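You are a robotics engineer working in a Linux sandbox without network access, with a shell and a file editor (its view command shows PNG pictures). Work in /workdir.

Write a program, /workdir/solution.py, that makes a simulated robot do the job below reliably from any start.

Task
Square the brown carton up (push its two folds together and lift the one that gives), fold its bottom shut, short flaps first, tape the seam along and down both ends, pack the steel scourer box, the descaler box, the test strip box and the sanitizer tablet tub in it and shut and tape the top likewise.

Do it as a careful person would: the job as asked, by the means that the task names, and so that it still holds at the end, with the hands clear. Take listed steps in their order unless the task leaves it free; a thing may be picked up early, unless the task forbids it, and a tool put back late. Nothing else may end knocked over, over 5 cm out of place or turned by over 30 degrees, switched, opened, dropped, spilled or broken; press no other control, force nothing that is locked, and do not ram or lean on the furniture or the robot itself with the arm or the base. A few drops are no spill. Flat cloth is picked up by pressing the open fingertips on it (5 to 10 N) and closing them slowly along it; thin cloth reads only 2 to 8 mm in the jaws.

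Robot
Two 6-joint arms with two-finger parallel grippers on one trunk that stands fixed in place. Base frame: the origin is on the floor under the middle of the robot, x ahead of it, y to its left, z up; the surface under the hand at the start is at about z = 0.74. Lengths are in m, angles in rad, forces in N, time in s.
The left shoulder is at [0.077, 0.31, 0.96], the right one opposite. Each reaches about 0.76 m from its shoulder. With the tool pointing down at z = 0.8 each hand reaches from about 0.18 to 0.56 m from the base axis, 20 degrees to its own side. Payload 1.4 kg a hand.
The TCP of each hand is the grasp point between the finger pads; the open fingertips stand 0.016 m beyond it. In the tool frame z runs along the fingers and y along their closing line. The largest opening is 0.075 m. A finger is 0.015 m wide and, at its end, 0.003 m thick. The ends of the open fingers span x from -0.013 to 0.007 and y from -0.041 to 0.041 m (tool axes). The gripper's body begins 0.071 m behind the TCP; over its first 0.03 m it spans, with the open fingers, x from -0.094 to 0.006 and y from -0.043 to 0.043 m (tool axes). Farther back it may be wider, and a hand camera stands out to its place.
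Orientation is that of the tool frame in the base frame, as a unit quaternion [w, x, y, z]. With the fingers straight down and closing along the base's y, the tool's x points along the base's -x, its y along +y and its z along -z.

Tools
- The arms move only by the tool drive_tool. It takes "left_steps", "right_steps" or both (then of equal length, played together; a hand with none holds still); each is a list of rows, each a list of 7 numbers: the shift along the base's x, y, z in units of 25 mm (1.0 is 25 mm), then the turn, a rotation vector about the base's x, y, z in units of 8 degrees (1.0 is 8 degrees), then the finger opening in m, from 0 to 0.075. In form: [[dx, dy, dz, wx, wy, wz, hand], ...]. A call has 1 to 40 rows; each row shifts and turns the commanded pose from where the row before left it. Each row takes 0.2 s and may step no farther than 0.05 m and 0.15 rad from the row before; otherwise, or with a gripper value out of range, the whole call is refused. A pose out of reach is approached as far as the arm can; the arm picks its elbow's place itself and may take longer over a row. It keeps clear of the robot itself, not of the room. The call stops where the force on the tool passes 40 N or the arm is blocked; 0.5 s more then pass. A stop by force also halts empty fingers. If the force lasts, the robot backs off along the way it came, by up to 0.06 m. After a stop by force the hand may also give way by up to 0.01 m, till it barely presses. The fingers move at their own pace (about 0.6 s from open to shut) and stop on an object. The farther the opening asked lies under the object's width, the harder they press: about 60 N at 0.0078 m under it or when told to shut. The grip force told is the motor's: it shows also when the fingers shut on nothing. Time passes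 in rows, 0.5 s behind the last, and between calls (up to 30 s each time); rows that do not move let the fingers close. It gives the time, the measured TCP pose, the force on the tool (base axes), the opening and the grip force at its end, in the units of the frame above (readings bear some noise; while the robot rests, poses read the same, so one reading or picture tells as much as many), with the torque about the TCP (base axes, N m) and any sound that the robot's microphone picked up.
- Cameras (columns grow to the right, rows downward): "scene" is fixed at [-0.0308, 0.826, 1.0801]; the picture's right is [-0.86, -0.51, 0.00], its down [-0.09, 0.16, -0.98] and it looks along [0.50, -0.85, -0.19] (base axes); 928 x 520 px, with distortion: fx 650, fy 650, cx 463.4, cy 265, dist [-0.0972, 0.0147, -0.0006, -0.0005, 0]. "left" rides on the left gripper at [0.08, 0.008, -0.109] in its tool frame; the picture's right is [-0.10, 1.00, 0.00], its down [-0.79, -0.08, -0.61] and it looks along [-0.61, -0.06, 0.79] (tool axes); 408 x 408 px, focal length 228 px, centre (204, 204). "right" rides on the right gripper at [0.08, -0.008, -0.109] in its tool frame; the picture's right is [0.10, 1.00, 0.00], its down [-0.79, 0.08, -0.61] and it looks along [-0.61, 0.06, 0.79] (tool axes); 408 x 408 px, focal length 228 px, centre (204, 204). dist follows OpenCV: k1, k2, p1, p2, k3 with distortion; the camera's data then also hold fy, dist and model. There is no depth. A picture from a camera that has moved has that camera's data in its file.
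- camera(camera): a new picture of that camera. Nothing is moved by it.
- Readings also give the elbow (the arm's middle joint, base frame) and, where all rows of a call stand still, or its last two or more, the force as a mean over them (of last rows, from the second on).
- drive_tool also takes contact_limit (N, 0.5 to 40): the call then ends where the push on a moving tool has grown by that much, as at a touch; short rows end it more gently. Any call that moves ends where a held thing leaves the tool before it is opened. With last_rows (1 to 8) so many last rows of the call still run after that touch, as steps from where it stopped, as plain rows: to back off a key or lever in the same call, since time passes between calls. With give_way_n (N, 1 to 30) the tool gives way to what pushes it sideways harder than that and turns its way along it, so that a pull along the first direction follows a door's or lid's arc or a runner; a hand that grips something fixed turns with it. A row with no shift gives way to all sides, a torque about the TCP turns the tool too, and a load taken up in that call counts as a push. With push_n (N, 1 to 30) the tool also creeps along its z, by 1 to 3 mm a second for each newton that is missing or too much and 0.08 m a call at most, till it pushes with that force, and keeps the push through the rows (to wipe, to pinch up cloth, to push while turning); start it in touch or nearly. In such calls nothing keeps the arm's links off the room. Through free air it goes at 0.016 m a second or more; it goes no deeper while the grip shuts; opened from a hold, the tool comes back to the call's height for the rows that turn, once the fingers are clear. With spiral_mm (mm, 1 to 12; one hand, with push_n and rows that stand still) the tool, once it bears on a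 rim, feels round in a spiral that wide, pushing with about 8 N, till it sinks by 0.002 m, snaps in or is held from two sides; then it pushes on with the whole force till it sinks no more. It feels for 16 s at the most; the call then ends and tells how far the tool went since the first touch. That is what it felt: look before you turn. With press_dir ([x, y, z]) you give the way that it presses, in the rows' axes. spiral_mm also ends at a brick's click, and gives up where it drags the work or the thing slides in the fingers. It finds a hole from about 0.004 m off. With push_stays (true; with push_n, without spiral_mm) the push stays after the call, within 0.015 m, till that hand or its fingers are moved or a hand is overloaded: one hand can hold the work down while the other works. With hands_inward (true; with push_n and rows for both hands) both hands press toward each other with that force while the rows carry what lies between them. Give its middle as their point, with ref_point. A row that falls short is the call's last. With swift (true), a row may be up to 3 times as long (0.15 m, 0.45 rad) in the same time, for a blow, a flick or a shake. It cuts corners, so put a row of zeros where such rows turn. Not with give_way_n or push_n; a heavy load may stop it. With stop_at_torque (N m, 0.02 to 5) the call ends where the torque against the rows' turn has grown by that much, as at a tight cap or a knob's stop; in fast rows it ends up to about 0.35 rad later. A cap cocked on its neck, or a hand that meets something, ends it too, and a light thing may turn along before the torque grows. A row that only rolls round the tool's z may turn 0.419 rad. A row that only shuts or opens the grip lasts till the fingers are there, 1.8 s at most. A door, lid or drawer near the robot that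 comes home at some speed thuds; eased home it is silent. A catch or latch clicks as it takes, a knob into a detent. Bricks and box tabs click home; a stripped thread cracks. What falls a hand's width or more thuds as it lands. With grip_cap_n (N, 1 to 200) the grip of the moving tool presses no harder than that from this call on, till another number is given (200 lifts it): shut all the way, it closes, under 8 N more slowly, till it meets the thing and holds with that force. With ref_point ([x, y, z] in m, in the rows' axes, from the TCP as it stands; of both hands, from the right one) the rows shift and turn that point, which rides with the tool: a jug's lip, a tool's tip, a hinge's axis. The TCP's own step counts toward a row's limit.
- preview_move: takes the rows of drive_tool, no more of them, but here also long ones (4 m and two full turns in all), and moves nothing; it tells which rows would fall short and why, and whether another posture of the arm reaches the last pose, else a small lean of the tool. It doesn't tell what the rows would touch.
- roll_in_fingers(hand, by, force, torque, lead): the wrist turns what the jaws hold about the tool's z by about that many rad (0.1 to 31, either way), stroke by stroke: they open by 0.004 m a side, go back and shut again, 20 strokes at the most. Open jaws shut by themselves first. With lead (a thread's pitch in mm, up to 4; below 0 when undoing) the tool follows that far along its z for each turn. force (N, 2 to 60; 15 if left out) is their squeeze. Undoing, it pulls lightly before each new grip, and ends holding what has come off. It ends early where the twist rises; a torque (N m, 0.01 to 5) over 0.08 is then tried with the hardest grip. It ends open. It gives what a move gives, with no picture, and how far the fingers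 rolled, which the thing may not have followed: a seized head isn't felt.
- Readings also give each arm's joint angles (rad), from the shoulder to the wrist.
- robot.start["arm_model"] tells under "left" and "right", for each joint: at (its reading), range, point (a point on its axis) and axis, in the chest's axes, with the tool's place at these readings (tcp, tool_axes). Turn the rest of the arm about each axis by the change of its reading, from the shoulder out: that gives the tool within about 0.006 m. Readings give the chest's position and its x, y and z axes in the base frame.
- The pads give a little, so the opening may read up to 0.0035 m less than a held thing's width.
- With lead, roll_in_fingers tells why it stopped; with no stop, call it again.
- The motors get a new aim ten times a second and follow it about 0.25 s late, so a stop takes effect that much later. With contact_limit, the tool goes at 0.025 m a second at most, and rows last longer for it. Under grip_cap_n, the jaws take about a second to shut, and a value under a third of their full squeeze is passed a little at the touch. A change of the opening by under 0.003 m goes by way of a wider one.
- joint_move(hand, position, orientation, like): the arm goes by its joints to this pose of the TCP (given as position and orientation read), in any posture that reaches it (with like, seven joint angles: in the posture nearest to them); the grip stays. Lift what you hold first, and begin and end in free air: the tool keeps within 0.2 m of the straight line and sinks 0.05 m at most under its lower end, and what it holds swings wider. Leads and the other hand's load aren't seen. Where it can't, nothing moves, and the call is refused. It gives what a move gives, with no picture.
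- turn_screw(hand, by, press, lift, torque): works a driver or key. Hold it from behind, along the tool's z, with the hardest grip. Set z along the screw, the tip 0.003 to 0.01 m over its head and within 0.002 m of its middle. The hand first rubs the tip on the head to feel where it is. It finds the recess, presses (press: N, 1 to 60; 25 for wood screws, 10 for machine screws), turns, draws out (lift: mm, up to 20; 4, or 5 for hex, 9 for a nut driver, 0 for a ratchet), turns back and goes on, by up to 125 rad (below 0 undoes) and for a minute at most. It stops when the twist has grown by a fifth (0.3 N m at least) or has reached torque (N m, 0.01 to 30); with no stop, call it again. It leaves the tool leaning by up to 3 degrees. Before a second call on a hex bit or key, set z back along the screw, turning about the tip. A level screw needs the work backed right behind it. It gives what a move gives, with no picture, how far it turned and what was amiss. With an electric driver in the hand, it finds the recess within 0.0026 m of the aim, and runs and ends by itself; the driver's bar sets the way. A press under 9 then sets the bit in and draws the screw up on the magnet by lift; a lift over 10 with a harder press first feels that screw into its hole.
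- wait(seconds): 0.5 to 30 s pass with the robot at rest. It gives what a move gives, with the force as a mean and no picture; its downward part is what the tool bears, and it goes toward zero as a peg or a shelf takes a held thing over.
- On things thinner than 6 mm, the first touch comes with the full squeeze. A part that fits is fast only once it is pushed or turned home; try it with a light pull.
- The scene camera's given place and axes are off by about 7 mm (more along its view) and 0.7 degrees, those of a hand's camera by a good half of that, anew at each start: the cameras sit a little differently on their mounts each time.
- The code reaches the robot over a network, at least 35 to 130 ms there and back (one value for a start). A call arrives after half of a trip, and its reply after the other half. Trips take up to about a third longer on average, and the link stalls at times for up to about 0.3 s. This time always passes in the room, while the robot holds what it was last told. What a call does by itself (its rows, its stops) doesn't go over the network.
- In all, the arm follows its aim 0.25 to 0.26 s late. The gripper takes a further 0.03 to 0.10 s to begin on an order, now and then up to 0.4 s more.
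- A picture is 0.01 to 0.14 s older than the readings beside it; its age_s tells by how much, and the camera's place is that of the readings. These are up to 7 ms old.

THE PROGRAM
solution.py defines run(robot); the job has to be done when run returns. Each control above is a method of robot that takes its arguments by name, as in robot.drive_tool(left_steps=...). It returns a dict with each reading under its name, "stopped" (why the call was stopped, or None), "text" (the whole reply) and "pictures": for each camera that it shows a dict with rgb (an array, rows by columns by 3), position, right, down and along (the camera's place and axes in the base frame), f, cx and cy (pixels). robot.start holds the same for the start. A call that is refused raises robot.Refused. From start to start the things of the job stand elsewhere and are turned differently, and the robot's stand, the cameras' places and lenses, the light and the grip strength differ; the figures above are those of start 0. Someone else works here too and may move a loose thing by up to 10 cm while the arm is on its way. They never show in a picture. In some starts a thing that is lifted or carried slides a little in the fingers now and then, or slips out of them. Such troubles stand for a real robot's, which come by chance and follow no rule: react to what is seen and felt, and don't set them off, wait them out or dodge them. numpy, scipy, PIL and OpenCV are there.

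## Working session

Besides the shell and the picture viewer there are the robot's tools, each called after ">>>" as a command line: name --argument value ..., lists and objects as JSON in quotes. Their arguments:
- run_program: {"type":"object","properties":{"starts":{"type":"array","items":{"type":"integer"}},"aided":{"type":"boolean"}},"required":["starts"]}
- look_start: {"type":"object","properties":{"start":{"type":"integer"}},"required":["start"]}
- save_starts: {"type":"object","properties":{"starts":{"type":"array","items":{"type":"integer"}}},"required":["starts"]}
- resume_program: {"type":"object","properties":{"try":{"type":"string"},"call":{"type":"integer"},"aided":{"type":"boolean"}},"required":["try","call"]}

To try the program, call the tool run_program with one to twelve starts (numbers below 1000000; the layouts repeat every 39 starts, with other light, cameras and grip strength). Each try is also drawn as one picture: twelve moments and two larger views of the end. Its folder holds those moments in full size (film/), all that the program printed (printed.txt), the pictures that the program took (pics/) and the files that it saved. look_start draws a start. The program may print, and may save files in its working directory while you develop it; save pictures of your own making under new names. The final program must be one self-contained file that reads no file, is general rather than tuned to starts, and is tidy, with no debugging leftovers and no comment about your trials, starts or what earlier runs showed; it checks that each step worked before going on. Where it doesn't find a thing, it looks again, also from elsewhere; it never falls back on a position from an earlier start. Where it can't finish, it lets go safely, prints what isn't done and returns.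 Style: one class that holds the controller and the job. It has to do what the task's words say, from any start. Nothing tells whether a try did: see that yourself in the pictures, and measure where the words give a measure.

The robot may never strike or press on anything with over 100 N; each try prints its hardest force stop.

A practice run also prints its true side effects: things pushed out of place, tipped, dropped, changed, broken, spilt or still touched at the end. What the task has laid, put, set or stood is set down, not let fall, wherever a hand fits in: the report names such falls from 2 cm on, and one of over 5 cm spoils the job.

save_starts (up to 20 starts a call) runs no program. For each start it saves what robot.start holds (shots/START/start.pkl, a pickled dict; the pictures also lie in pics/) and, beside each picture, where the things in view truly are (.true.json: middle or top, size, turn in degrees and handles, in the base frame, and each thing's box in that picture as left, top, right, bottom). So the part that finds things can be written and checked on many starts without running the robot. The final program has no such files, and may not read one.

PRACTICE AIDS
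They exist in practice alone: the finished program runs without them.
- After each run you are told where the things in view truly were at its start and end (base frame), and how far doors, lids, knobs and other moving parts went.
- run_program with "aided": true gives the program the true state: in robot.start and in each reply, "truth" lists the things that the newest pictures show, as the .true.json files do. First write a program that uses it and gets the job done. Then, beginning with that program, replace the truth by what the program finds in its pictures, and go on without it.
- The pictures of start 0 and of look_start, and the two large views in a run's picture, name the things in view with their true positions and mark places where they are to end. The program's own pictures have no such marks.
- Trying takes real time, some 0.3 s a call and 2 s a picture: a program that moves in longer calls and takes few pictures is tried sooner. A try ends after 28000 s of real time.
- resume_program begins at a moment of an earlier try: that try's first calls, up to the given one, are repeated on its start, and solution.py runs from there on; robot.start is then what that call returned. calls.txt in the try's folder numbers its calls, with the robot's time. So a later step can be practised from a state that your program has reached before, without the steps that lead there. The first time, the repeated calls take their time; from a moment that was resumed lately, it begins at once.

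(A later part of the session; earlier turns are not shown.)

```bash
cd /workdir; cat src/b_ctl.py; sed -n 1,260p src/a_head.py
```

```text
class CartonJob:
    """Controller of both arms, perception and the steps of the job."""

    def __init__(self, robot):
        self.robot = robot
        self.reply = robot.start
        self.errors = {h: np.zeros(15) for h in SIDE}
        self.first_joints = {h: self.read_joints(h) for h in SIDE}
        self.opening = {h: OPEN for h in SIDE}
        self.payload = {h: (0.0, np.zeros(3)) for h in SIDE}
        self.held = {h: np.zeros((0, 4)) for h in SIDE}
        self.obstacles = {'table': [block([0.5, 0, TABLE - 0.1], [3, 3, 0.2])], 'platform': PLATFORM}
        self.carton, self.items, self.unpacked, self.squared = {}, {}, list(ITEMS), False
        self.rips, self.notch_height, self.aside, self.sag = 0, 0.013, 0, 0
        self.edge = self.gun = self.gun_home = self.gun_stand = self.grasp = None
        self.command, self.aim, self.lag, self.wrench = {}, {}, {}, {}
        for hand in SIDE:
            self.take_command(hand)

    # ------------------------------------------------------------------ arm control

    def read_joints(self, hand):
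        q, s = self.reply[hand + '_joint angles'], -SIDE[hand]
        return np.array([s * q[0], q[1], q[3], q[4], -s * (q[5] - np.pi / 2), s * q[6]])

    def place(self, hand, joints, at=(0, 0, 0), errors=None):
        """Where the tool point `at` truly is at these motor angles, and the tool's orientation."""
        errors = self.errors[hand] if errors is None else errors
        p, R, _ = forward(hand, joints + errors[:6])
        return p + R @ at + errors[6:9], R

    def pose(self, hand, at=(0, 0, 0)):
        return self.place(hand, self.read_joints(hand), at)

    def aimed(self, hand, at=(0, 0, 0)):
        return self.place(hand, self.aim[hand], at)

    def take_command(self, hand):
        """Take the pose in which the hand stands as the robot's command."""
        w, x, y, z = self.reply[hand + '_orientation']
        self.command[hand] = np.array(self.reply[hand + '_position']), Rotation.from_quat([x, y, z, w]).as_matrix()
        self.aim[hand] = self.read_joints(hand)
        self.lag[hand], self.wrench[hand] = np.zeros(6), np.zeros(6)

    def stay(self, hand):
        """After a move that was cut short, tell the robot anew to hold the hand where it is."""
        self.take_command(hand)
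        with contextlib.suppress(self.robot.Refused):
            self.reply = self.robot.joint_move(hand=hand, position=self.reply[hand + '_position'], orientation=self.reply[hand + '_orientation'],
                                               like=self.reply[hand + '_joint angles'])

    def solve(self, hand, p, R, at=(0, 0, 0)):
        """Motor angles that put the tool point `at` at this pose, or just short of it, and their distance from the limits."""
        a = inverse(hand, np.asarray(p) - R @ at - self.errors[hand][6:9], R) - self.errors[hand][:6]
        a += np.clip(LOW[2] + 0.1 - a[2], 0, 0.5) * np.array([0, -0.5, 1, -0.5, 0, 0])
        return a, min((a - LOW).min(), (HIGH - a).min())

    def move(self, step=0.03, rows=1, **paths):
        """Drive one or both hands through waypoints, both in time with each other.

        A waypoint is a dict with any of p (place of the tool point `at`), R, w (opening) and F (force
        to exert there), or with q for motor angles; what is left out stays as it is.
        """
        paths = {h: path if isinstance(path, list) else [path] for h, path in paths.items()}
        now = {h: (self.aim[h], self.opening[h], self.wrench[h]) for h in paths}
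        samples = {h: [] for h in paths}
        for k in range(max(map(len, paths.values()))):
            legs = {h: self.leg(h, now[h], path[k] if k < len(path) else {}, step) for h, path in paths.items()}
            count = max(rows, *(n for n, _ in legs.values()))
            for h, (_, along) in legs.items():
                samples[h] += [along((i + 1) / count) for i in range(count)]
                now[h] = samples[h][-1]
        self.play(samples)

    def leg(self, hand, start, to, step):
        """The number of rows that one leg of a path needs, and its state as a function of progress."""
        a0, opening, wrench0 = start
        at = np.asarray(to.get('at', (0, 0, 0)), float)
        p0, R0 = self.place(hand, a0, at)
        p1, R1 = np.asarray(to.get('p', p0), float), to.get('R', R0)
        spin = turn_vector(R1 @ R0.T)
        wrench1 = wrench0
        if 'F' in to:
            wrench1 = np.r_[to['F'], np.cross(R1 @ at, to['F'])]
        if 'q' in to:
            need = np.abs((to['q'] - a0) * [1.3, 1.3, 1.3, 1, 1, 0.8]).max() / min(0.1, 3 * step)
        else:
            need = max(np.linalg.norm(p1 - p0) / step, np.linalg.norm(spin) / min(0.1, 5 * step))

        def along(f):
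            if 'q' in to:
                a = a0 + f * (to['q'] - a0)
            else:
                a, margin = self.solve(hand, p0 + f * (p1 - p0), turn(f * spin) @ R0, at)
                if margin < -0.03:
                    raise Failed(f'the {hand} arm cannot reach {np.round(p1, 3)}')
            return a, float(to.get('w', opening)), wrench0 + f * (wrench1 - wrench0)

        return int(np.ceil(need + np.linalg.norm(wrench1[:3] - wrench0[:3]) / 2.5 - 1e-6)), along

    def play(self, samples):
        """Send the samples as rows. The command leads by what friction, payload and pressing take."""
        rows = {h: [] for h in samples}
        for step in zip(*samples.values()):
            targets = {}
            for hand, (a, opening, wrench) in zip(samples, step):
                change = a - self.aim[hand]
                wanted = np.sign(change) * friction(a) - self.lag[hand]
                self.lag[hand] += np.clip(wanted, -3 * np.abs(change), 3 * np.abs(change))
                self.aim[hand], self.opening[hand], self.wrench[hand] = a, opening, wrench
                weight, centre = self.payload[hand]
                torque = jacobian(hand, a, np.zeros(3)).T @ wrench + jacobian(hand, a, centre)[2] * weight
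                lead = self.lag[hand] + torque / STIFFNESS
                lead /= max(1, np.linalg.norm(forward(hand, a + lead)[0] - forward(hand, a)[0]) / 0.085)
                p, R, _ = forward(hand, np.clip(a + lead, LOW + 0.01, HIGH - 0.01))
                targets[hand] = p - self.command[hand][0], turn_vector(R @ self.command[hand][1].T)
                self.command[hand] = p, R
            parts = int(max(max(np.linalg.norm(d) / 0.049, np.linalg.norm(t) / 0.148) for d, t in targets.values())) + 1
            for hand, (d, t) in targets.items():
                rows[hand] += [[*(d / parts / 0.025).tolist(), *(t / parts / rad(8)).tolist(), self.opening[hand]]] * parts
        for k in range(0, max(map(len, rows.values())), 40):
            self.reply = self.robot.drive_tool(**{h + '_steps': r[k:k + 40] for h, r in rows.items()})
            self.rips += len(re.findall(r'\brip\b', self.reply['text']))
            if self.reply['stopped'] or 'out of reach' in self.reply['text']:
                why = self.reply['stopped'] or 'out of reach'
                for hand in SIDE:
                    self.stay(hand)
                raise Failed(f'a move was stopped ({why})')

    def settle(self, *hands, within=0.001, tries=5):
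        """Take out what friction leaves of the position error of hands that touch nothing."""
        for _ in range(tries):
            off = [h for h in hands if np.linalg.norm(self.pose(h, TIP)[0] - self.aimed(h, TIP)[0]) > within]
            if not off:
                break
            for hand in off:
                error = self.aim[hand] - self.read_joints(hand)
                way = np.sign(error)
                lag = way * np.maximum(way * (self.lag[hand] + error), 0.75 * friction(self.aim[hand]))
                self.lag[hand] = np.where(np.abs(error) * LEVER > within / 2, np.clip(lag, -0.08, 0.08), self.lag[hand])
            self.move(**{hand: {} for hand in off})

    def follow(self, paths, first=0, last=None, step=0.015):
        self.move(step, **{hand: path[first:last] for hand, path in paths.items()})

    def persist(self, paths, k, step):
        """Go on to waypoint k, and take that up again if a jolt stops it."""
        for _ in range(2):
            with contextlib.suppress(Failed):
                return self.follow(paths, k, k + 1, step)
        self.follow(paths, k, k + 1, step)

    def push(self, paths, first=0, last=None, within=0.005, most=5):
        """Follow waypoints against a resistance along their `way`, harder or softer where a hand trails or leads; tells whether they got through.

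        No hand goes on while one trails: it would slide along what it pushes.
        """
        extra = dict.fromkeys(paths, 0.0)
        for ways in list(zip(*paths.values()))[first:last]:
            for _ in range(6):
                self.move(0.012, **{h: dict(to, F=to['F'] + extra[h] * to['way']) for h, to in zip(paths, ways)})
                behind = {h: (to['p'] - self.pose(h, to['at'])[0]) @ to['way'] for h, to in zip(paths, ways)}
                for hand, to in zip(paths, ways):
                    give = to['way'] @ jacobian(hand, self.aim[hand], to['at'])[:3]
                    change = 0.7 * behind[hand] / (give / STIFFNESS @ give)
                    extra[hand] = np.clip(extra[hand] + (max(change, 1) if behind[hand] > within else change), -2, most)
                if max(behind.values()) < within:
                    break
            if max(behind.values()) > 3 * within:
                return False
        return True

    def grips(self, hand):
        return self.reply[hand + '_width'] > self.opening[hand] + 0.0012

    def unload(self, hand):
        self.payload[hand], self.held[hand] = (0.0, np.zeros(3)), np.zeros((0, 4))

    def withdraw(self):
        """Note what has slipped out, ease off, and raise the hands from whatever they touch."""
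        for hand in SIDE:
            if not self.grips(hand):
                self.unload(hand)
        if self.grasp and 'gun' not in self.obstacles and not len(self.held['right']):
            point, R = self.grasp
            p, tool = self.pose('right', -R.T @ point)
            self.note_gun(np.r_[p[:2], np.arctan2(*(tool @ R[0])[1::-1])])
        with contextlib.suppress(Failed):
            self.move(**{hand: dict(F=np.zeros(3)) for hand in SIDE})
        for hand in SIDE:
            self.stay(hand)
            p, R = self.aimed(hand)
            if p[2] < TABLE + 0.24:
                a, margin = self.solve(hand, p + 0.09 * UP - 0.015 * R[:, 2], R)
                with contextlib.suppress(Failed):
                    self.move(0.015, **{hand: dict(q=a if margin > 0 else self.aim[hand] - [0, 0.22, 0, 0, 0, 0])})
import contextlib
import functools
import itertools
import re

import cv2
import numpy as np
from scipy.ndimage import binary_fill_holes, map_coordinates
from scipy.optimize import least_squares
from scipy.spatial.transform import Rotation

SIDE = {'left': 1, 'right': -1}
TABLE = 0.74
UP = np.array([0, 0, 1.0])
DOWN = np.diag([-1.0, 1, -1])
CORNERS = np.array(list(itertools.product((0, 1.0), repeat=3)))

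# Arm: link frames, joint limits, joint stiffness (N m / rad) and the lag that friction causes (rad).
FLANGE = np.array([[0, 0, 1], [0, 1, 0], [-1, 0, 0.0]])
WRIST_TO_TCP = np.array([0.044, 0, 0.1663])
LOW = np.array([-2.5, -1.536, 0.3, -1.536, -1.536, -2.059])
HIGH = np.array([2.5, 2.059, 3.054, 1.536, 1.536, 2.059])
LEVER = np.array([0.45, 0.45, 0.35, 0.25, 0.18, 0.06])
STIFFNESS = np.array([80, 80, 80, 10, 10, 10.0])
LAG = np.radians([0.22, 0.1, 0.62, 0.8, 0.8, 0.72])
OPEN = 0.075
TIP = np.array([0.005, 0, 0.016])
OUTER_TIP = TIP - [0, OPEN / 2, 0]
CAMERA = np.array([0.08, 0, -0.109])

# Views of the flat carton that tell most about each arm's errors: distance, dip, swing and roll.
SURVEY = {'right': ((0.44, 55, -40, 40), (0.34, 40, -50, -60), (0.34, 70, -10, 50), (0.38, 45, 30, 80), (0.42, 40, 45, 10)),
          'left': ((0.44, 45, -20, -80), (0.42, 40, 25, -70), (0.26, 45, 20, 30), (0.42, 40, -40, 30), (0.44, 55, -55, 40))}

# Balls (x, y, z, radius) that cover one finger, from its pad outward, and the rest of the hand.
FINGER_BALLS = np.array([(-3, 2, 11, 5), (-3, 3, 0, 7), (-5, 6, -18, 11), (-25, 5, -18, 9), (-7, 8, -38, 14), (-30, 8, -38, 14), (-50, 6, -40, 10),
                         (-8, 11, -60, 15), (-35, 11, -60, 15), (-62, 10, -58, 13), (-85, 10, -60, 11)]) / 1000
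HAND_BALLS = np.array([*itertools.product((-77, -44, -11), (-27, 0, 27), [-85], [19]), (-44, 0, -115, 33), (-44, 0, -145, 33),
                       (-44, 0, -180, 34), (15, 0, -125, 10), (40, 0, -125, 10), (62, 0, -125, 10), (87, 0, -120, 21)]) / 1000
TOOL_BALLS = np.r_[FINGER_BALLS, FINGER_BALLS * [1, -1, 1, 1], HAND_BALLS]

# Outlines of the open fingertips in the right hand's picture (px), and the points that they start from.
TIP_OUTLINES = (np.array([(-21, 25), (-3, 0), (0, 0), (2, 2), (3, 12), (1, 27)], float),
                np.array([(-7, 27), (-7, 11), (-3.5, 1.5), (-1, 0), (2, 0.5), (16, 25)], float))
TIP_POINTS = np.array([[0.0068, -0.0385, 0.0145], [0.0066, 0.0397, 0.0145]])
HAND_OUTLINE = np.array([(142, 165), (110, 195), (45, 243), (2, 300), (60, 408), (340, 408), (385, 298), (272, 176),
                         (252, 180), (252, 300), (205, 300), (195, 272), (143, 268), (151, 185)], float)

# Views of the squared carton, tried in turn, of its inside and of its right end.
CARTON_VIEWS = (dict(left=(0.45, 42, -25, -70), right=(0.41, 40, 0, 0)), dict(left=(0.45, 50, -10, 0), right=(0.36, 48, 25, -20)))
INSIDE_VIEW, END_VIEW = (0.33, 88, 0, 0), (0.25, 45, 60, 0)

# Carton: inner length and width, height of the long walls, flap length, board thickness.
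LENGTH, WIDTH, HEIGHT, FLAP, BOARD = 0.24, 0.17, 0.112, 0.086, 0.0035
END, FLANK = LENGTH / 2 + BOARD, WIDTH / 2 + BOARD

# Poses (x, y, yaw) of the carton in which both arms can work on it, and in which the left one can tip it.
WORK_SPOT, TIPPING_SPOT = np.array([0.39, -0.2, -1.3]), np.array([0.42, -0.22, -1.75])

# Things to pack: their size, and their place in the carton, along and across it. The tub stands on the descaler box:
# only the lowest box fits under the sweep of a short flap, so the others keep to the middle.
ITEMS = {'steel scourer box': (0.095, 0.055, 0.045), 'descaler box': (0.09, 0.05, 0.036), 'test strip box': (0.075, 0.04, 0.026),
         'sanitizer tablet tub': (0.05, 0.05, 0.045)}
BERTHS = dict(zip(ITEMS, ((0.003, 0.039), (-0.007, -0.028), (0.085, -0.033), (-0.004, -0.029))))

# Hue (degrees), saturation, and how strictly other hues are left out.
COLOURS = {'card': (35, 0.36, 0.8), 'gun': (2, 0.8, 1.6), 'floor': (15, 0.4, 2.5),
           **dict(zip(ITEMS, ((218, 0.45, 1), (134, 0.25, 0.7), (49, 0.75, 1.5), (-10, 0.6, 1.6))))}

# Tape gun, in its own axes: x from the handle to the nose, z up as it lies.
GUN_HEIGHT, GUN_WEIGHT, GUN_MIDDLE, HANDLE_WIDTH = 0.029, 4.5, np.array([0.02, 0, 0]), 0.022
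ROLL, ROLLER, ROLLER_RADIUS = np.array([0.0376, 0.0077, 0]), np.array([0.1405, -0.05, 0]), 0.013
GUN_BALLS = np.array([(-138, -17, 0, 18), (-105, -17, 0, 18), (-70, -17, 0, 18), (-35, -17, 0, 18), (105, -35, 0, 28),
                      *[(37 + 32 * np.cos(a), 7.5 + 32 * np.sin(a), 0, 29) for a in np.arange(6) * np.pi / 3],
                      (140, -50, 15, 14), (140, -50, -15, 14), (127, -25, 15, 14), (127, -25, -15, 14)]) / 1000


def turn(vector):
    return Rotation.from_rotvec(np.asarray(vector, float)).as_matrix()


def turn_vector(matrix):
    return Rotation.from_matrix(matrix).as_rotvec()


def axis_turn(axis, angle):
    R = np.zeros(np.shape(angle) + (3, 3))
    i, k = (axis + 1) % 3, (axis + 2) % 3
    R[..., axis, axis] = 1
    R[..., i, i] = R[..., k, k] = np.cos(angle)
    R[..., k, i] = np.sin(angle)
    R[..., i, k] = -R[..., k, i]
    return R


rx, ry, rz = (functools.partial(axis_turn, axis) for axis in range(3))


def rad(degrees):
    return np.radians(degrees)


def unit(v):
    return np.asarray(v, float) / np.linalg.norm(v)


def heading(a):
    return np.array([np.cos(a), np.sin(a), 0])


def frame(z, x):
    """The orientation with this z axis whose x axis is nearest to the given one."""
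    z = unit(z)
    x = unit(x - z * (z @ x))
    return np.c_[x, np.cross(z, x), z]


def other(hand):
    return 'left' if hand == 'right' else 'right'


def arm_base(hand):
    return np.array([0.06, 0.3 * SIDE[hand], 0.96])


def forward(hand, joints):
    """TCP position, tool orientation and the shoulder, elbow and two wrist points, for one or many sets of joint angles."""
    a = joints.T
    swung = rz(a[0])
    upper, fore, last = (swung @ ry(angle) for angle in (a[1], a[1] + a[2] - np.pi / 2, a[1] + a[2] + a[3] - np.pi / 2))
    shoulder = arm_base(hand) + 0.02 * swung[..., 0]
    elbow = shoulder + 0.264 * upper[..., 2]
    pitch = elbow + fore @ [0.245, 0, 0.06]
    wrist = pitch + 0.074 * last[..., 0]
    R = last @ rz(a[4]) @ rx(a[5]) @ FLANGE
    return wrist + R @ WRIST_TO_TCP, R, (shoulder, elbow, pitch, wrist, fore[..., 2], last[..., 2])


def inverse(hand, p, R):
    """Joint angles for one or many TCP poses. If a pose is too far away, the elbow bends backward."""
    x, y, z = (p - R @ WRIST_TO_TCP - arm_base(hand)).T
    yaw = np.arctan2(y, x)
    M = np.moveaxis(rz(-yaw) @ R @ FLANGE.T, (-2, -1), (0, 1))
    pitch = np.arctan2(-M[2, 0], M[0, 0])
    pitch += 2 * np.pi * (pitch < -np.pi / 2)
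    r, z = np.hypot(x, y) - 0.02 - 0.074 * np.cos(pitch), z + 0.074 * np.sin(pitch)
    upper, fore = 0.264, np.hypot(0.245, 0.06)
    c = (r * r + z * z - upper ** 2 - fore ** 2) / (2 * upper * fore)
    bend = np.arccos(np.clip(c, -1, 1)) - 3 * np.maximum(c - 1, 0)
    shoulder = np.arctan2(r, z) - np.arctan2(fore * np.sin(bend), upper + fore * np.cos(bend))
    elbow = bend + np.arctan2(0.06, 0.245)
    return np.array([yaw, shoulder, elbow, pitch - shoulder - elbow + np.pi / 2,
                     np.arcsin(np.clip(M[1, 0], -1, 1)), np.arctan2(-M[1, 2], M[1, 1])]).T


def jacobian(hand, a, at):
    """Velocity and turn rate of the tool point `at` for each joint."""
    p, R, (shoulder, elbow, pitch, wrist, _, swing) = forward(hand, a)
    side = rz(a[0])[:, 1]
    axes = np.array([UP, side, side, side, swing, R[:, 2]])
    pivots = np.array([arm_base(hand), shoulder, elbow, pitch, wrist, wrist])
    return np.c_[np.cross(axes, p + R @ at - pivots), axes].T


def friction(a):
    """How far each joint lags behind its command. The shoulder's friction grows with its load."""
    reach = 0.264 * np.sin(a[1]) + 0.252 * np.sin(a[1] + a[2] - 0.24)
    return LAG + [0, rad(2.6) * abs(reach), 0, 0, 0, 0]


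def arm_balls(hand, joints, openings, held):
    """Balls that cover an arm in each of several postures: their centres, their radii and the gap that each should keep."""
    p, R, (shoulder, elbow, pitch, wrist, fore, swing) = forward(hand, joints)
    tool = np.r_[TOOL_BALLS, held]
    spread = np.r_[np.repeat([0.5, -0.5], len(FINGER_BALLS)), np.zeros(len(HAND_BALLS) + len(held))]
    centres = p[:, None] + (tool[:, :3] + np.outer(openings, spread)[..., None] * [0, 1, 0]) @ R.transpose(0, 2, 1)
    links = [shoulder + f * (elbow - shoulder) for f in (0.5, 0.75, 1)] + [wrist + 0.05 * swing]
    links += [pitch + f * (elbow + 0.06 * fore - pitch) for f in np.linspace(0, 1, 6)]
    keep = np.r_[np.clip(-0.25 * TOOL_BALLS[:, 2] - 0.002, -0.005, 0.015), np.full(len(held), -0.012), np.full(len(links), 0.02)]
    return np.concatenate([centres, np.stack(links, 1)], 1), np.r_[tool[:, 3], np.full(len(links), 0.04)], keep


def distances(points, others):
    """From each point to each of the others, in each of several postures."""
    squares = (points ** 2).sum(-1)[..., None] + (others ** 2).sum(-1)[..., None, :] - 2 * points @ others.swapaxes(-1, -2)
    return np.sqrt(np.abs(squares))


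def gaps(points, slabs):
    """The distance of each point from the nearest block. With a leading axis, each set of points has its own blocks."""
    edges = slabs[..., [4, 2, 1], :] - slabs[..., :1, :]
    size = np.linalg.norm(edges, axis=-1, keepdims=True)
    axes = edges / size
    middle = axes @ (slabs[..., 0, :] + slabs[..., 7, :])[..., None] / 2
    along = axes.reshape(*axes.shape[:-3], -1, 3) @ points.swapaxes(-1, -2)
    beyond = np.abs(along.reshape(*along.shape[:-2], -1, 3, along.shape[-1]) - middle) - size / 2
    return (np.sqrt((np.maximum(beyond, 0) ** 2).sum(-2)) + np.minimum(beyond.max(-2), 0)).min(-2)


def block(centre, size, axes=np.eye(3)):
    edges = (axes * size).T
    return slab(centre - edges.sum(0) / 2, *edges)


def slab(corner, a, b, c):
    """The eight corners of the block that three edges span."""
    return corner + CORNERS @ np.array([a, b, c])


def drum(centre, radius, height):
    return np.array([centre + radius * heading(a) + z * UP for a in np.arange(16) * np.pi / 8 for z in (-height / 2, height / 2)])


def carton_slabs(corner, bottom, top):
    """Walls and flaps about the carton's middle: x along the long walls, z from bottom to top.

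    `corner` is the angle between the walls, `bottom` and `top` how far the four flaps are folded in.
    """
    long, short = np.array([LENGTH, 0, 0]), WIDTH * heading(-corner)
    start, slabs = -(long + short) / 2, []
    for k, side in enumerate((long, short, -long, -short)):
        along = unit(side)
        out = np.array([-along[1], along[0], 0])
        half = HEIGHT / 2 - k % 2 * 0.004
        slabs.append(slab(start - half * UP, side, 2 * half * UP, BOARD * out))
        for end, fold in ((-UP, bottom[k]), (UP, top[k])):
            way, face = np.cos(fold) * end - np.sin(fold) * out, np.cos(fold) * out + np.sin(fold) * end
            hinge = start + half * end + BOARD / 2 * out + 0.003 * along
            slabs.append(slab(hinge - BOARD / 2 * face, side - 0.006 * along, FLAP * way, BOARD * face))
        start = start + side
    return np.array(slabs)


def carton_model(x, y, yaw, roll, corner, bottom, top):
    """The carton on the table. `yaw` points along the long walls to the right, `roll` turns it about that line."""
    slabs = carton_slabs(corner, bottom, top) @ (rz(yaw) @ rx(roll)).T
    return slabs + [x, y, TABLE - slabs[..., 2].min()]


def upper_end(state):
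    return 'top' if np.cos(state['roll']) > 0 else 'bottom'


def flat_carton(x, y, yaw):
    return carton_model(x, y, yaw, -np.pi / 2, rad(2), np.zeros(4), np.zeros(4))


def pairs(long, short):
    """Fold angles of the four flaps of one end, from degrees."""
    return rad([long, short, long, short])


def gun_slabs(x, y, yaw):
    parts = (((-0.088, -0.02, 0), (0.13, 0.022, 0.028)), (ROLL, (0.11, 0.11, 0.054)), ((0.12, -0.04, 0), (0.07, 0.05, 0.056)))
    return np.array([block(np.array(centre), size) for centre, size in parts]) @ rz(yaw).T + [x, y, TABLE + GUN_HEIGHT]


def gun_reds(x, y, yaw):
    """The red parts of the tape gun: the hub of its roll, and its handle."""
    parts = drum(ROLL + 0.0245 * UP, 0.0375, 0.001), block(np.array([-0.0875, -0.02, 0]), (0.127, 0.021, 0.027))
```

```bash
cd /workdir; sed -n 260,525p src/a_head.py; cat src/z_dev.py | sed -n 1,134p
```

```text
    parts = drum(ROLL + 0.0245 * UP, 0.0375, 0.001), block(np.array([-0.0875, -0.02, 0]), (0.127, 0.021, 0.027))
    return [part @ rz(yaw).T + [x, y, TABLE + GUN_HEIGHT] for part in parts]


def item_pieces(size, x, y, yaw):
    """The coloured part of an item: a whole box, or the lid of the round tub."""
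    if size[0] == size[1]:
        return [drum(np.array([x, y, TABLE + size[2] - 0.0065]), size[0] / 2 - 0.0005, 0.011)]
    return [block(np.array([x, y, TABLE + size[2] / 2]), size, rz(yaw))]


def leaflet(x, y, yaw):
    """The leaning sheet, from the middle of its foot."""
    axes = rz(yaw) @ rx(rad(64))
    return [block([x, y, TABLE] + 0.148 * axes[:, 1], (0.425, 0.296, 0.003), axes)]


def pointing(way, dip, swing=0, roll=0):
    """A tool along this level direction, dipped, swung about the vertical and rolled, all in degrees."""
    return rz(np.arctan2(way[1], way[0]) + rad(swing)) @ ry(rad(dip)) @ FLANGE @ rz(rad(roll))


def blend(ends, f):
    """Values between the first and the second half of `ends`."""
    first, last = np.reshape(ends, (2, -1))
    return first + f * (last - first)


PLATFORM = block([-0.04, 0, 0.7], [0.404, 0.88, 0.32])[None]
CLEAR_OF_PLATFORM = 0.197
MAST = np.array([(-0.04, 0, z) for z in np.arange(0.88, 1.3, 0.04)])

# How the right hand may hold the gun: the point on the handle and the tool's orientation, in the gun's axes.
GRASPS = [(np.array([x, -0.019, z]), ry(-rad(tilt)) @ DOWN @ rz(rad(roll))) for x, z, tilt, roll in (
    (-0.07, -0.005, 25, 0), (-0.062, 0.003, -3, 0), (-0.07, -0.005, 42, 0), (-0.06, -0.005, -25, 180), (-0.06, -0.005, 0, 180), (-0.052, -0.005, 20, 180))]
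TO_TAPE = GRASPS[-1]


def project(view, points, eye=None):
    position, axes = eye or view['eye']
    q = (points - position) @ axes
    return q[..., :2] / np.maximum(q[..., 2:], 0.01) * view['f'] + [view['cx'], view['cy']]


def on_plane(view, pixels, height):
    """Where the rays through these pixels meet a level plane."""
    position, axes = view['eye']
    rays = np.concatenate([(pixels - [view['cx'], view['cy']]) / view['f'], np.ones_like(pixels[..., :1])], -1) @ axes.T
    return position + rays * (height - position[2]) / np.minimum(rays[..., 2:], -1e-6)


def in_sight(view, points):
    """The pixels of these points, and whether the picture shows them."""
    pixels = project(view, points)
    return pixels, sample(view['hidden'], pixels, order=0, mode='constant', cval=1) == 0


def sample(image, pixels, **options):
    return map_coordinates(image, np.moveaxis(pixels[..., ::-1], -1, 0), **{'order': 1, 'mode': 'nearest', **options})


def tint(view, colour):
    """How much each pixel has of one of the COLOURS: 0 for grey and other hues, 1 for the full colour."""
    if colour not in view:
        hue, saturation, strictness = COLOURS[colour]
        chroma = view['chroma'] * np.exp(-1j * rad(hue)) / saturation
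        tiles = 2 * np.maximum(tint(view, 'floor') - 0.35, 0) if colour == 'card' else 0
        share = np.clip(chroma.real - strictness * np.abs(chroma.imag) - tiles, 0, 1.2)
        view[colour] = np.maximum(share, 0.8 * binary_fill_holes(share > 0.5) * (colour in ITEMS))
    return view[colour]


def outline(view, pieces, eye=None, step=5):
    """Points on the silhouette of these convex pieces, as (corner, corner, fraction), with their normals and pixels."""
    height, width = view['rgb'].shape[:2]
    covered = np.zeros((2 * height, 2 * width), np.uint8)
    points = np.concatenate(pieces)
    corners, first, places = np.clip(project(view, points, eye), -3000, 3000), 0, []
    for piece in pieces:
        hull = first + cv2.convexHull(corners[first:first + len(piece)].astype(np.float32), returnPoints=False)[:, 0]
        cv2.fillConvexPoly(covered, np.int32(np.round(corners[hull] * 32)), 1, 8, 4)
        ring = np.r_[hull, hull[0]]
        arc = np.r_[0, np.cumsum(np.linalg.norm(np.diff(corners[ring], axis=0), axis=1))]
        at = np.interp(np.arange(step / 2, arc[-1], step), arc, np.arange(len(ring)))
        places.append(np.c_[ring[at.astype(int)], ring[at.astype(int) + 1], at % 1])
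        first += len(piece)
    places = np.concatenate(places)
    edges = corners[places[:, 1].astype(int)] - corners[places[:, 0].astype(int)]
    normals = edges[:, ::-1] * [1, -1] / np.linalg.norm(edges, axis=1, keepdims=True)
    pixels = project(view, on_edges(pieces, places), eye)
    keep = ((pixels > 3) & (pixels < [width - 4, height - 4])).all(1)
    for off in (0.8, 2.5):
        keep &= sample(covered, 2 * (pixels + off * normals), order=0) == 0
    return places[keep], normals[keep], pixels[keep]


def on_edges(pieces, places):
    a, b = np.concatenate(pieces)[places[:, :2].astype(int).T]
    return a + places[:, 2:] * (b - a)


def find_edges(view, colour, pixels, normals, reach):
    """How far along each normal the colour ends, and whether it does."""
    steps = np.arange(-reach - 2, reach + 2.1, 0.5)
    line = pixels[:, None] + normals[:, None] * steps[:, None]
    value, blind = sample(tint(view, colour), line), sample(view['hidden'], line, order=0, mode='constant', cval=1)
    drop, steps = value[:, :-6] - value[:, 6:], steps[3:-3]
    drop[(blind[:, :-6] | blind[:, 6:] > 0) | (value[:, 6:] > 0.45)] = 0
    best = np.argmax(drop * np.exp(-0.5 * (steps / reach / 1.5) ** 2), 1)
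    strength = drop[np.arange(len(best)), best]
    weight = np.clip(drop - strength[:, None] / 2, 0, None) * (np.abs(steps - steps[best][:, None]) <= 2.5)
    return (weight * steps).sum(1) / (weight.sum(1) + 1e-9), (strength > 0.4) & (np.abs(steps[best]) < reach)


def contrast(views, colour, pieces, shifts, grid):
    """How well the silhouette parts this colour from others, at each of these shifts, which lie `grid` apart."""
    score = np.zeros(len(shifts))
    for view in views:
        band = max(2, round(0.6 * grid * view['f'] / np.linalg.norm(view['eye'][0] - pieces[0][0])))
        if (colour, band) not in view:
            blurred = cv2.GaussianBlur(tint(view, colour), (0, 0), band / 2)
            view[colour, band] = np.pad((np.minimum(blurred, 0.8) - 0.4) * (1 - view['hidden']), 1)
        image = view[colour, band]
        places, normals, _ = outline(view, pieces, step=2 * band)
        pixels = project(view, on_edges(pieces, places) + shifts[:, None]) + 1.5
        for off, weight in ((-2.5, 0.5), (-1, 1), (1, -1)):
            x, y = np.clip(pixels + off * band * normals, 0, len(image) - 1).astype(int).T
            score += weight * band * image[y, x].sum(0)
    return score


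def overreach(views, colour, pieces):
    """How many pixels of other colours the silhouette covers."""
    count = 0
    for view in views:
        covered = np.zeros_like(view['hidden'])
        for piece in pieces:
            cv2.fillConvexPoly(covered, cv2.convexHull(np.int32(np.clip(project(view, piece), -3000, 3000) * 16)), 1, 8, 4)
        count += np.maximum(1 - tint(view, colour) / 0.4, 0)[covered > view['hidden']].sum()
    return count


def search(views, colour, shape, middle, extent, grid, yaws):
    """The best contrast that the shape has on a grid round `middle`, and its x, y and yaw there."""
    steps = np.arange(-extent, extent + 1e-6, grid)
    shifts = np.array([(x, y, 0) for x in steps for y in steps])
    scores = np.array([contrast(views, colour, shape(*middle[:2], yaw), shifts, grid) for yaw in yaws])
    k, i = np.unravel_index(scores.argmax(), scores.shape)
    return scores.max(), np.r_[middle[:2] + shifts[i, :2], yaws[k]]


def fit_outline(views, colour, scene, guess, leeway, reaches):
    """Fit the parameters from which `scene` makes pieces and camera poses, so that the silhouettes lie on the colour's edges.

    Gives the parameters, their covariance, and how many of the silhouettes' points are in view and how many of them on an edge.
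    """
    x, spread = np.asarray(guess, float), np.diag(np.square(leeway))
    for reach in reaches:
        pieces, eyes = scene(x)
        marks, in_view = [], 0
        for view, eye in zip(views, eyes):
            places, normals, pixels = outline(view, pieces, eye, 4)
            offsets, found = find_edges(view, colour, pixels, normals, reach)
            marks.append((places[found], normals[found], (pixels + normals * offsets[:, None])[found]))
            in_view += np.sum(sample(view['hidden'], pixels, order=0) == 0)

        def misfit(x):
            pieces, eyes = scene(x)
            return np.concatenate([((project(view, on_edges(pieces, places), eye) - seen) * normals).sum(1)
                                   for view, eye, (places, normals, seen) in zip(views, eyes, marks)] + [(x - guess) / leeway])

        def loss(squares):
            scale = np.r_[np.full(len(squares) - len(x), max(0.7, reach / 4) ** 2), np.full(len(x), 1e6)]
            return np.array([scale * np.log1p(squares / scale), 1 / (1 + squares / scale), 0 * squares])

        fit = least_squares(misfit, x, x_scale=leeway, loss=loss, max_nfev=6)
        x, spread = fit.x, np.linalg.inv(fit.jac.T @ fit.jac)
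    return x, spread, in_view, np.sum(np.abs(fit.fun[:-len(x)]) < 1.5)


def fit_shape(views, colour, shape, guess, leeway, reaches=(8, 4, 3), sway=0):
    """The shape's parameters that fit these views, how many points of its silhouette lie on an edge, and their share of those in view.

    With `sway`, each camera may be a little off its place.
    """
    n, shape = len(guess), functools.cache(shape)
    slack = np.tile(np.repeat([0.002, 0.005], 3), len(views) * sway)

    def scene(x):
        eyes = [view['eye'] for view in views]
        return shape(*x[:n]), [(p + off[:3], turn(off[3:]) @ R) for (p, R), off in zip(eyes, x[n:].reshape(-1, 6))] or eyes

    x, _, in_view, matched = fit_outline(views, colour, scene, np.r_[guess, 0 * slack], np.r_[leeway, slack], reaches)
    return x[:n], matched, matched / max(in_view, 1)


def search_carton(views, state):
    """The carton's state with the pose on the table that suits these views best."""
    pose = np.array([state['x'], state['y'], state['yaw']])
    for extent, grid, swing in ((0.12, 0.015, 35), (0.03, 0.0075, 14)):
        _, pose = search(views, 'card', lambda x, y, yaw: carton_model(**dict(state, x=x, y=y, yaw=yaw)),
                         pose, extent, grid, pose[2] + rad(np.arange(-swing, swing + 1, 7)))
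    return dict(state, x=pose[0], y=pose[1], yaw=pose[2])


def fit_carton(views, state, reaches, sway=0):
    """The carton's state fitted to these views, how well it suits them, and the share of its outline that they show.

    Until its bottom's short flaps are folded in, its corners give.
    """
    end, give = upper_end(state), 0.03 if state['bottom'][1::2].min() > rad(45) else 0.25

    def changed(x, y, yaw, corner, *folds):
        return {**state, 'x': x, 'y': y, 'yaw': yaw, 'corner': corner, end: np.array(folds)}

    x, matched, share = fit_shape(views, 'card', lambda *x: carton_model(**changed(*x)), [*map(state.get, ('x', 'y', 'yaw', 'corner')), *state[end]],
                                  [0.02, 0.02, 0.2, give, *[0.03] * 4], reaches, sway)
    return changed(*x), 15 * matched * share - overreach(views, 'card', carton_model(**changed(*x))), share * (matched > 50)


def patches(view, name):
    """The places of the patches that have an item's colour and about its size, and how large a pixel is there."""
    length, width, height = ITEMS[name]
    _, _, stats, centroids = cv2.connectedComponentsWithStats(np.uint8(tint(view, name) > 0.5) * (1 - view['hidden']))
    for area, p in zip(stats[1:, 4], on_plane(view, centroids[1:], TABLE + 0.7 * height)):
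        pixel = np.linalg.norm(p - view['eye'][0]) / view['f']
        if 0.25 < area * pixel ** 2 / (length * width) < 4 and pixel < 0.003 and 0.1 < p[0] < 0.9:
            yield p, pixel


def shows_tape(views, points, across):
    """Whether these points of the carton are taped: tape is about twice as strongly coloured as the card beside it."""
    taped = np.zeros(len(points), bool)
    for view in views:
        strength = cv2.GaussianBlur(np.abs(view['chroma']), (0, 0), 1.5)
        on, beside = (sum(sample(strength, project(view, points + side * across)) for side in (off, -off)) for off in (0.011, 0.055))
        taped |= (on > 1.4 * beside) & in_sight(view, points)[1]
    return taped


def find_fingertips(view):
    """Pixels of the two open fingertips, or None where they do not stand out from what is behind them."""
    mirror = -SIDE[view['hand']]
    grey, found = view['rgb'].max(2).astype(np.float32)[:, ::mirror], []
    for shape, best in zip(TIP_OUTLINES, ((141, 171), (265, 181))):
        along = np.linspace(0, len(shape) - 1, 400)
        line = np.c_[[np.interp(along, range(len(shape)), c) for c in shape.T]].T
        arc = np.r_[0, np.cumsum(np.linalg.norm(np.diff(line, axis=0), axis=1))]
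        line = line[np.searchsorted(arc, np.arange(0.5, arc[-1]))]
        normals = np.gradient(line, axis=0) @ [[0, -1], [1, 0]]
        normals /= np.linalg.norm(normals, axis=1, keepdims=True)
        for reach, step in ((22, 1), (1.2, 0.1)):
            tries = np.stack(np.meshgrid(*[np.arange(-reach, reach + 0.01, step)] * 2), -1).reshape(-1, 1, 2) + best
            outer, inner = sample(grey, tries + line + normals), sample(grey, tries + line - normals)
            contrast = ((outer - inner) / (outer + inner + 20)).mean(1)
            best = tries[contrast.argmax(), 0]
        if contrast.max() < 0.2:
            return None
        found.append(best if mirror > 0 else [len(grey[0]) - 1 - best[0], best[1]])
    return np.array(found)


class Failed(Exception):
    """A step of the job did not work."""



import pickle, os, sys, traceback, time
np.set_printoptions(precision=4, suppress=True, linewidth=200)
LOG = open('log.txt', 'a', buffering=1) if not globals().get('OFFLINE') else open(os.devnull, 'w')
def mm(v): return np.round(np.asarray(v) * 1e3).astype(int).tolist()
def dg(v): return np.round(np.degrees(v)).astype(int).tolist()
class Spy:
    def __init__(s, r, n): s.r = r; s.n = n; s.start = r.start; s.Refused = r.Refused; s.last = []; s.t = 0
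    def __getattr__(s, k):
        def f(**kw):
            o = getattr(s.r, k)(**kw); s.n += 1; s.t = o.get('t', s.t)
            if k == 'camera': s.last.append(o)
            else:
                s.last = []
                extra = [l for l in o['text'].split('\n') if not l.startswith(('left_', 'right_', 't:', 'chest', 'stops so far', 'stopped in', 'left joints', 'right joints'))]
                extra = [l for l in extra if 'heard' not in l or re.sub(r'heard|rip|snap|at|[^a-z]', '', l)]
                if extra or o['stopped']: print('  >>', s.n, o['stopped'] or '', *extra, file=LOG)
            return o
        return f
def caller(k=2):
    f = sys._getframe(k)
    while f.f_code.co_name in ('follow', 'persist', 'look_at', '<listcomp>', 'approach', 'look', 'planned', 'choose', 'f'): f = f.f_back
    return f.f_code.co_name
class Dev(CartonJob):
    dry = False; trust = True; hover = False
    def grips(s, h): return s.dry or CartonJob.grips(s, h)
    def note(s, *a): print('  ', s.robot.n, *[mm(x) if isinstance(x, np.ndarray) else x for x in a], file=LOG)
    def ck(s, name):
        d = {k: v for k, v in s.__dict__.items() if k not in ('robot', 'lacks')}
        if not s.dry: pickle.dump((s.robot.n, d), open(f'ck_{name}.pkl', 'wb'))
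        print('CK', name, s.robot.n, 't=%.0f' % s.robot.t, file=LOG)
    def things(s): return {t['name'].replace('brown carton', 'bc'): t for o in s.robot.last for t in o.get('truth', [])}
    def snap(s, *cams):
        for c in cams: s.robot.camera(camera=c)
        return s.things()
    def look(s, hand):
        if s.dry: return dict(hand=hand)
        v = CartonJob.look(s, hand); T = {t['name'].replace('brown carton', 'bc'): t for t in s.robot.last[-1].get('truth', [])}
        d = {k: x for k, x in v.items() if k not in ('chroma', 'hidden', 'rgb')}
        pickle.dump(dict(d, png=cv2.imencode('.png', v['rgb'])[1], truth=T, carton=dict(s.carton), errors=s.errors, gunpose=s.gun, items=dict(s.items), grasp=s.grasp, tag=caller(), n=s.robot.n), open('view_%04d.pkl' % s.robot.n, 'wb')); return v
    def st(s, tag, *hands, at=(0, 0, 0)):
        for h in hands:
            p, R = s.pose(h, at); p1, R1 = s.aimed(h, at)
            s.note(tag, h[0], p, 'e', p - p1, dg(turn_vector(R @ R1.T)), 'F', s.reply[h + '_wrist_force'], 'w', s.reply[h + '_width'])
    def follow(s, paths, first=0, last=None, step=0.015):
        CartonJob.follow(s, paths, first, last, step)
        if not s.dry: s.note(caller(), first, last, *[x for h, p in paths.items() for at in [p[first:last][-1].get('at', (0, 0, 0))] for x in (h[0], s.pose(h, at)[0] - s.aimed(h, at)[0])])
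    def push(s, paths, first=0, last=None, **k):
        n = s.robot.n; ok = CartonJob.push(s, paths, first, last, **k)
        if not s.dry: s.note('push', ok, s.robot.n - n, 'calls', *[x for h, p in paths.items() for to in [p[first:last][-1]] for x in (h[0], s.pose(h, to['at'])[0] - to['p'], np.round(s.wrench[h][:3], 1).tolist())])
        return ok
    def approach(s, paths):
        CartonJob.approach(s, paths)
        if s.hover and not s.dry: s.look('left')
    def choose(s, plan, usual, *a, **k):
        t = time.time(); x, worst = CartonJob.choose(s, plan, usual, *a, **k); name = getattr(plan, 'func', plan).__qualname__.split('.')[1]
        s.worst = getattr(s, 'worst', {}); why = s.why(plan(*x), k.get('but', a[1] if len(a) > 1 else ())) if worst > .6 else ''
        if name != 'plan_carry': s.worst[name] = max(s.worst.get(name, (0, '')), (worst, why)) if name != 'plan_squaring' else (worst, why + ' %d' % (s.__dict__.setdefault('nsq', []).append(1) or len(s.nsq)))
        if name not in ('travel', 'plan_carry', 'look_at', 'hold_flaps', 'back_carton') or worst > .7 and name != 'plan_carry' or worst < .9 and name == 'plan_carry': s.note('plan', name, *(['%.3g' % v for v in x] if name != 'travel' else []), '| %.2f %.1fs' % (worst, time.time() - t), why)
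        return x, worst
    def why(s, paths, but):
        s.shortfalls(paths, s.slabs(*but))
        out = [(l.max(), f'{k if isinstance(k, str) else k[0][0] + " " + k[1]} {[int(i) for i in np.unravel_index(l.argmax(), l.shape)]}') for k, l in s.lacks.items() if l.size]
        return '; '.join('%s %.1f' % (n, v) for v, n in sorted(out)[::-1][:2])
    def attempt(s, step, *a):
        def logged(*a):
            try: step(*a)
            except Failed as e: s.note('FAILED', step.__name__, e, [(f.name, f.lineno) for f in traceback.extract_tb(e.__traceback__)][1:]); print(s.robot.n, step.__name__, end=' '); raise
        return CartonJob.attempt(s, logged, *a)
    def true_carton(s, T):
        c = dict(s.carton); p = None
        for a, b in (('bc left wall', 'bc right wall'), ('bc', 'bc back wall')):
            if a in T and b in T: p = (np.array(T[a]['centre']) + T[b]['centre']) / 2
        if p is None or 'bc' not in T: return None
        yaw = rad(T['bc']['yaw']); c.update(x=p[0], y=p[1], yaw=yaw + np.pi * np.round((c['yaw'] - yaw) / np.pi), z=p[2])
        for n in ('left', 'right'):
            if f'bc {n} wall' in T: c['corner'] = rad(T[f'bc {n} wall']['now'])
        for end in ('bottom', 'top'):
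            f = lambda *ns: [T[f'bc {n} {end} flap']['now'] for n in ns if f'bc {n} {end} flap' in T]
            c[end] = pairs(*[np.mean(f(*ns) or [np.degrees(c[end][k])]) for k, ns in enumerate((('front', 'back'), ('left', 'right')))])
        return c
    def make_out_carton(s, views, otherwise):
        if s.dry: return True
        t = time.process_time(); was = dict(s.carton); ok = CartonJob.make_out_carton(s, views, otherwise); t = time.process_time() - t; got = dict(s.carton); s.carton = was
        T = s.snap('scene') if s.robot.last and 'truth' in s.robot.last[-1] else {}; c = s.true_carton(T); s.carton = got
        end = upper_end(s.carton); s.note('carton', ok, int(s.info[0]), float(s.info[1]), '%.1fs' % t, 'at', mm([got['x'], got['y']]), dg([got['yaw'], got['roll'], got['corner']]), dg(got[end]), 'moved', mm([got['x'] - was['x'], got['y'] - was['y']]), dg(got['yaw'] - was['yaw']))
        if c:
            z = c.pop('z'); pickle.dump((T, c, [otherwise]), open('true_%04d.pkl' % s.robot.n, 'wb'))
            s.note('   true: err', mm([got['x'] - c['x'], got['y'] - c['y']]), dg([got['yaw'] - c['yaw'], got['corner'] - c['corner']]), 'z', mm(z - carton_model(**c)[::3].mean((0, 1))[2]), {n[3:].replace(' flap', '').replace('bottom', 'b'): round(t['now']) for n, t in sorted(T.items()) if t.get('now', 0) > 3 and n not in ('bc back wall', 'bc right wall')})
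            if not s.trust:
                c['roll'] = min([was['roll']] + [o['roll'] for o in otherwise if 'roll' in o], key=lambda r: abs(z - carton_model(**dict(c, roll=r))[::3].mean((0, 1))[2]))
                s.note_carton(**c); return True
        return ok
    def find_tape(s):
        t = CartonJob.find_tape(s); s.note('tape', ''.join('#' if x else '.' for x in t)); return t
    def find_packed(s):
        if s.dry: m, u, v = s.carton_axes(); s.look_at(np.r_[m[:2], TABLE + 0.03], right=INSIDE_VIEW); s.unpacked.pop(0); return
        CartonJob.find_packed(s); m, u, v = s.carton_axes()
        s.note('inside: unpacked', [n[:4] for n in s.unpacked], *[x for n, t in s.things().items() if n in ITEMS and n not in s.unpacked for x in (n[:4], (t['centre'] - m) @ np.c_[u, v], mm(t['centre'][2] - TABLE), t['tilt'])])
    def make_out_gun(s, views, near):
        if s.dry: return True
        ok = CartonJob.make_out_gun(s, views, near); t = s.things().get('red tape gun')
        s.note('gun', ok, caller(3), *([s.gun[:2], dg(s.gun[2]), 'moved', s.gun[:2] - near[:2]] if ok else []), *(['err', s.gun[:2] - t['centre'][:2], dg(s.gun[2] - rad(t['yaw'])), 'tilt', t['tilt']] if ok and t else []))
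        return ok
    def make_out_item(s, views, name, **k):
        if s.dry: return True
        was = s.items.get(name); ok = CartonJob.make_out_item(s, views, name, **k); t = s.things().get(name)
        if ok and s.items[name] is not was or caller() == 'carry_item':
            p, yaw, size = s.items[name]
            s.note('item', name[:8], ok, caller(), p[:2], dg(yaw), 'SIDE' * (size != ITEMS[name]), *(['moved', (p - was[0])[:2]] if was else []), *(['err', p[:2] - t['centre'][:2], round((np.degrees(yaw) - t['yaw'] + 90) % 180 - 90)] if t else []))
        return ok
    def move(s, *a, **k):
        n = s.rips; CartonJob.move(s, *a, **k); c = caller()
        if c in ('tape_seam', 'tape_end') and not s.dry and isinstance(k.get('right'), dict):
            to = k['right']; top, way = s.seam(); ax = np.c_[way, np.cross(UP, way), UP]
            s.note(c, (to['p'] - top) @ ax, 'e', (s.pose('right', to['at'])[0] - to['p']) @ ax, 'l', (s.pose('left', TIP)[0] - s.aimed('left', TIP)[0]) @ ax, 'w', s.reply['right_width'], 'rips', s.rips - n)
        if s.dry and c in ('tape_seam', 'tape_end'): s.rips += 1
    def chain(s, first=0, last=None):
        for k, (name, step, *a) in list(enumerate(s.stages()))[first:last]:
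            s.stage = name; print('==', k, name, file=LOG); step(*a); s.ck(k + 1)
def which(j):
    p = j.robot.start['right_position']
    return min(range(39), key=lambda k: np.abs(np.subtract(pickle.load(open(f'/workdir/shots/{k}/start.pkl', 'rb'))['right_position'], p)).sum())
def Rx(d): return rx(rad(d))
def Ry(d): return ry(rad(d))
def Rz(d): return rz(rad(d))
def A(*x): return np.array(x, float)
def run(robot):
    n = 0; d = None
    if RESUME: n, d = pickle.load(open('/workdir/runs/%s/ck_%s.pkl' % RESUME, 'rb'))
    j = Dev(Spy(robot, n))
    if d: j.__dict__.update(d); j.reply = robot.start if 'left_position' in robot.start else j.reply
    try: script(j); print('done', j.robot.n)
    except Exception as e: print(traceback.format_exc(), file=LOG); print('END', j.robot.n, getattr(j, 'stage', ''), repr(e))
```

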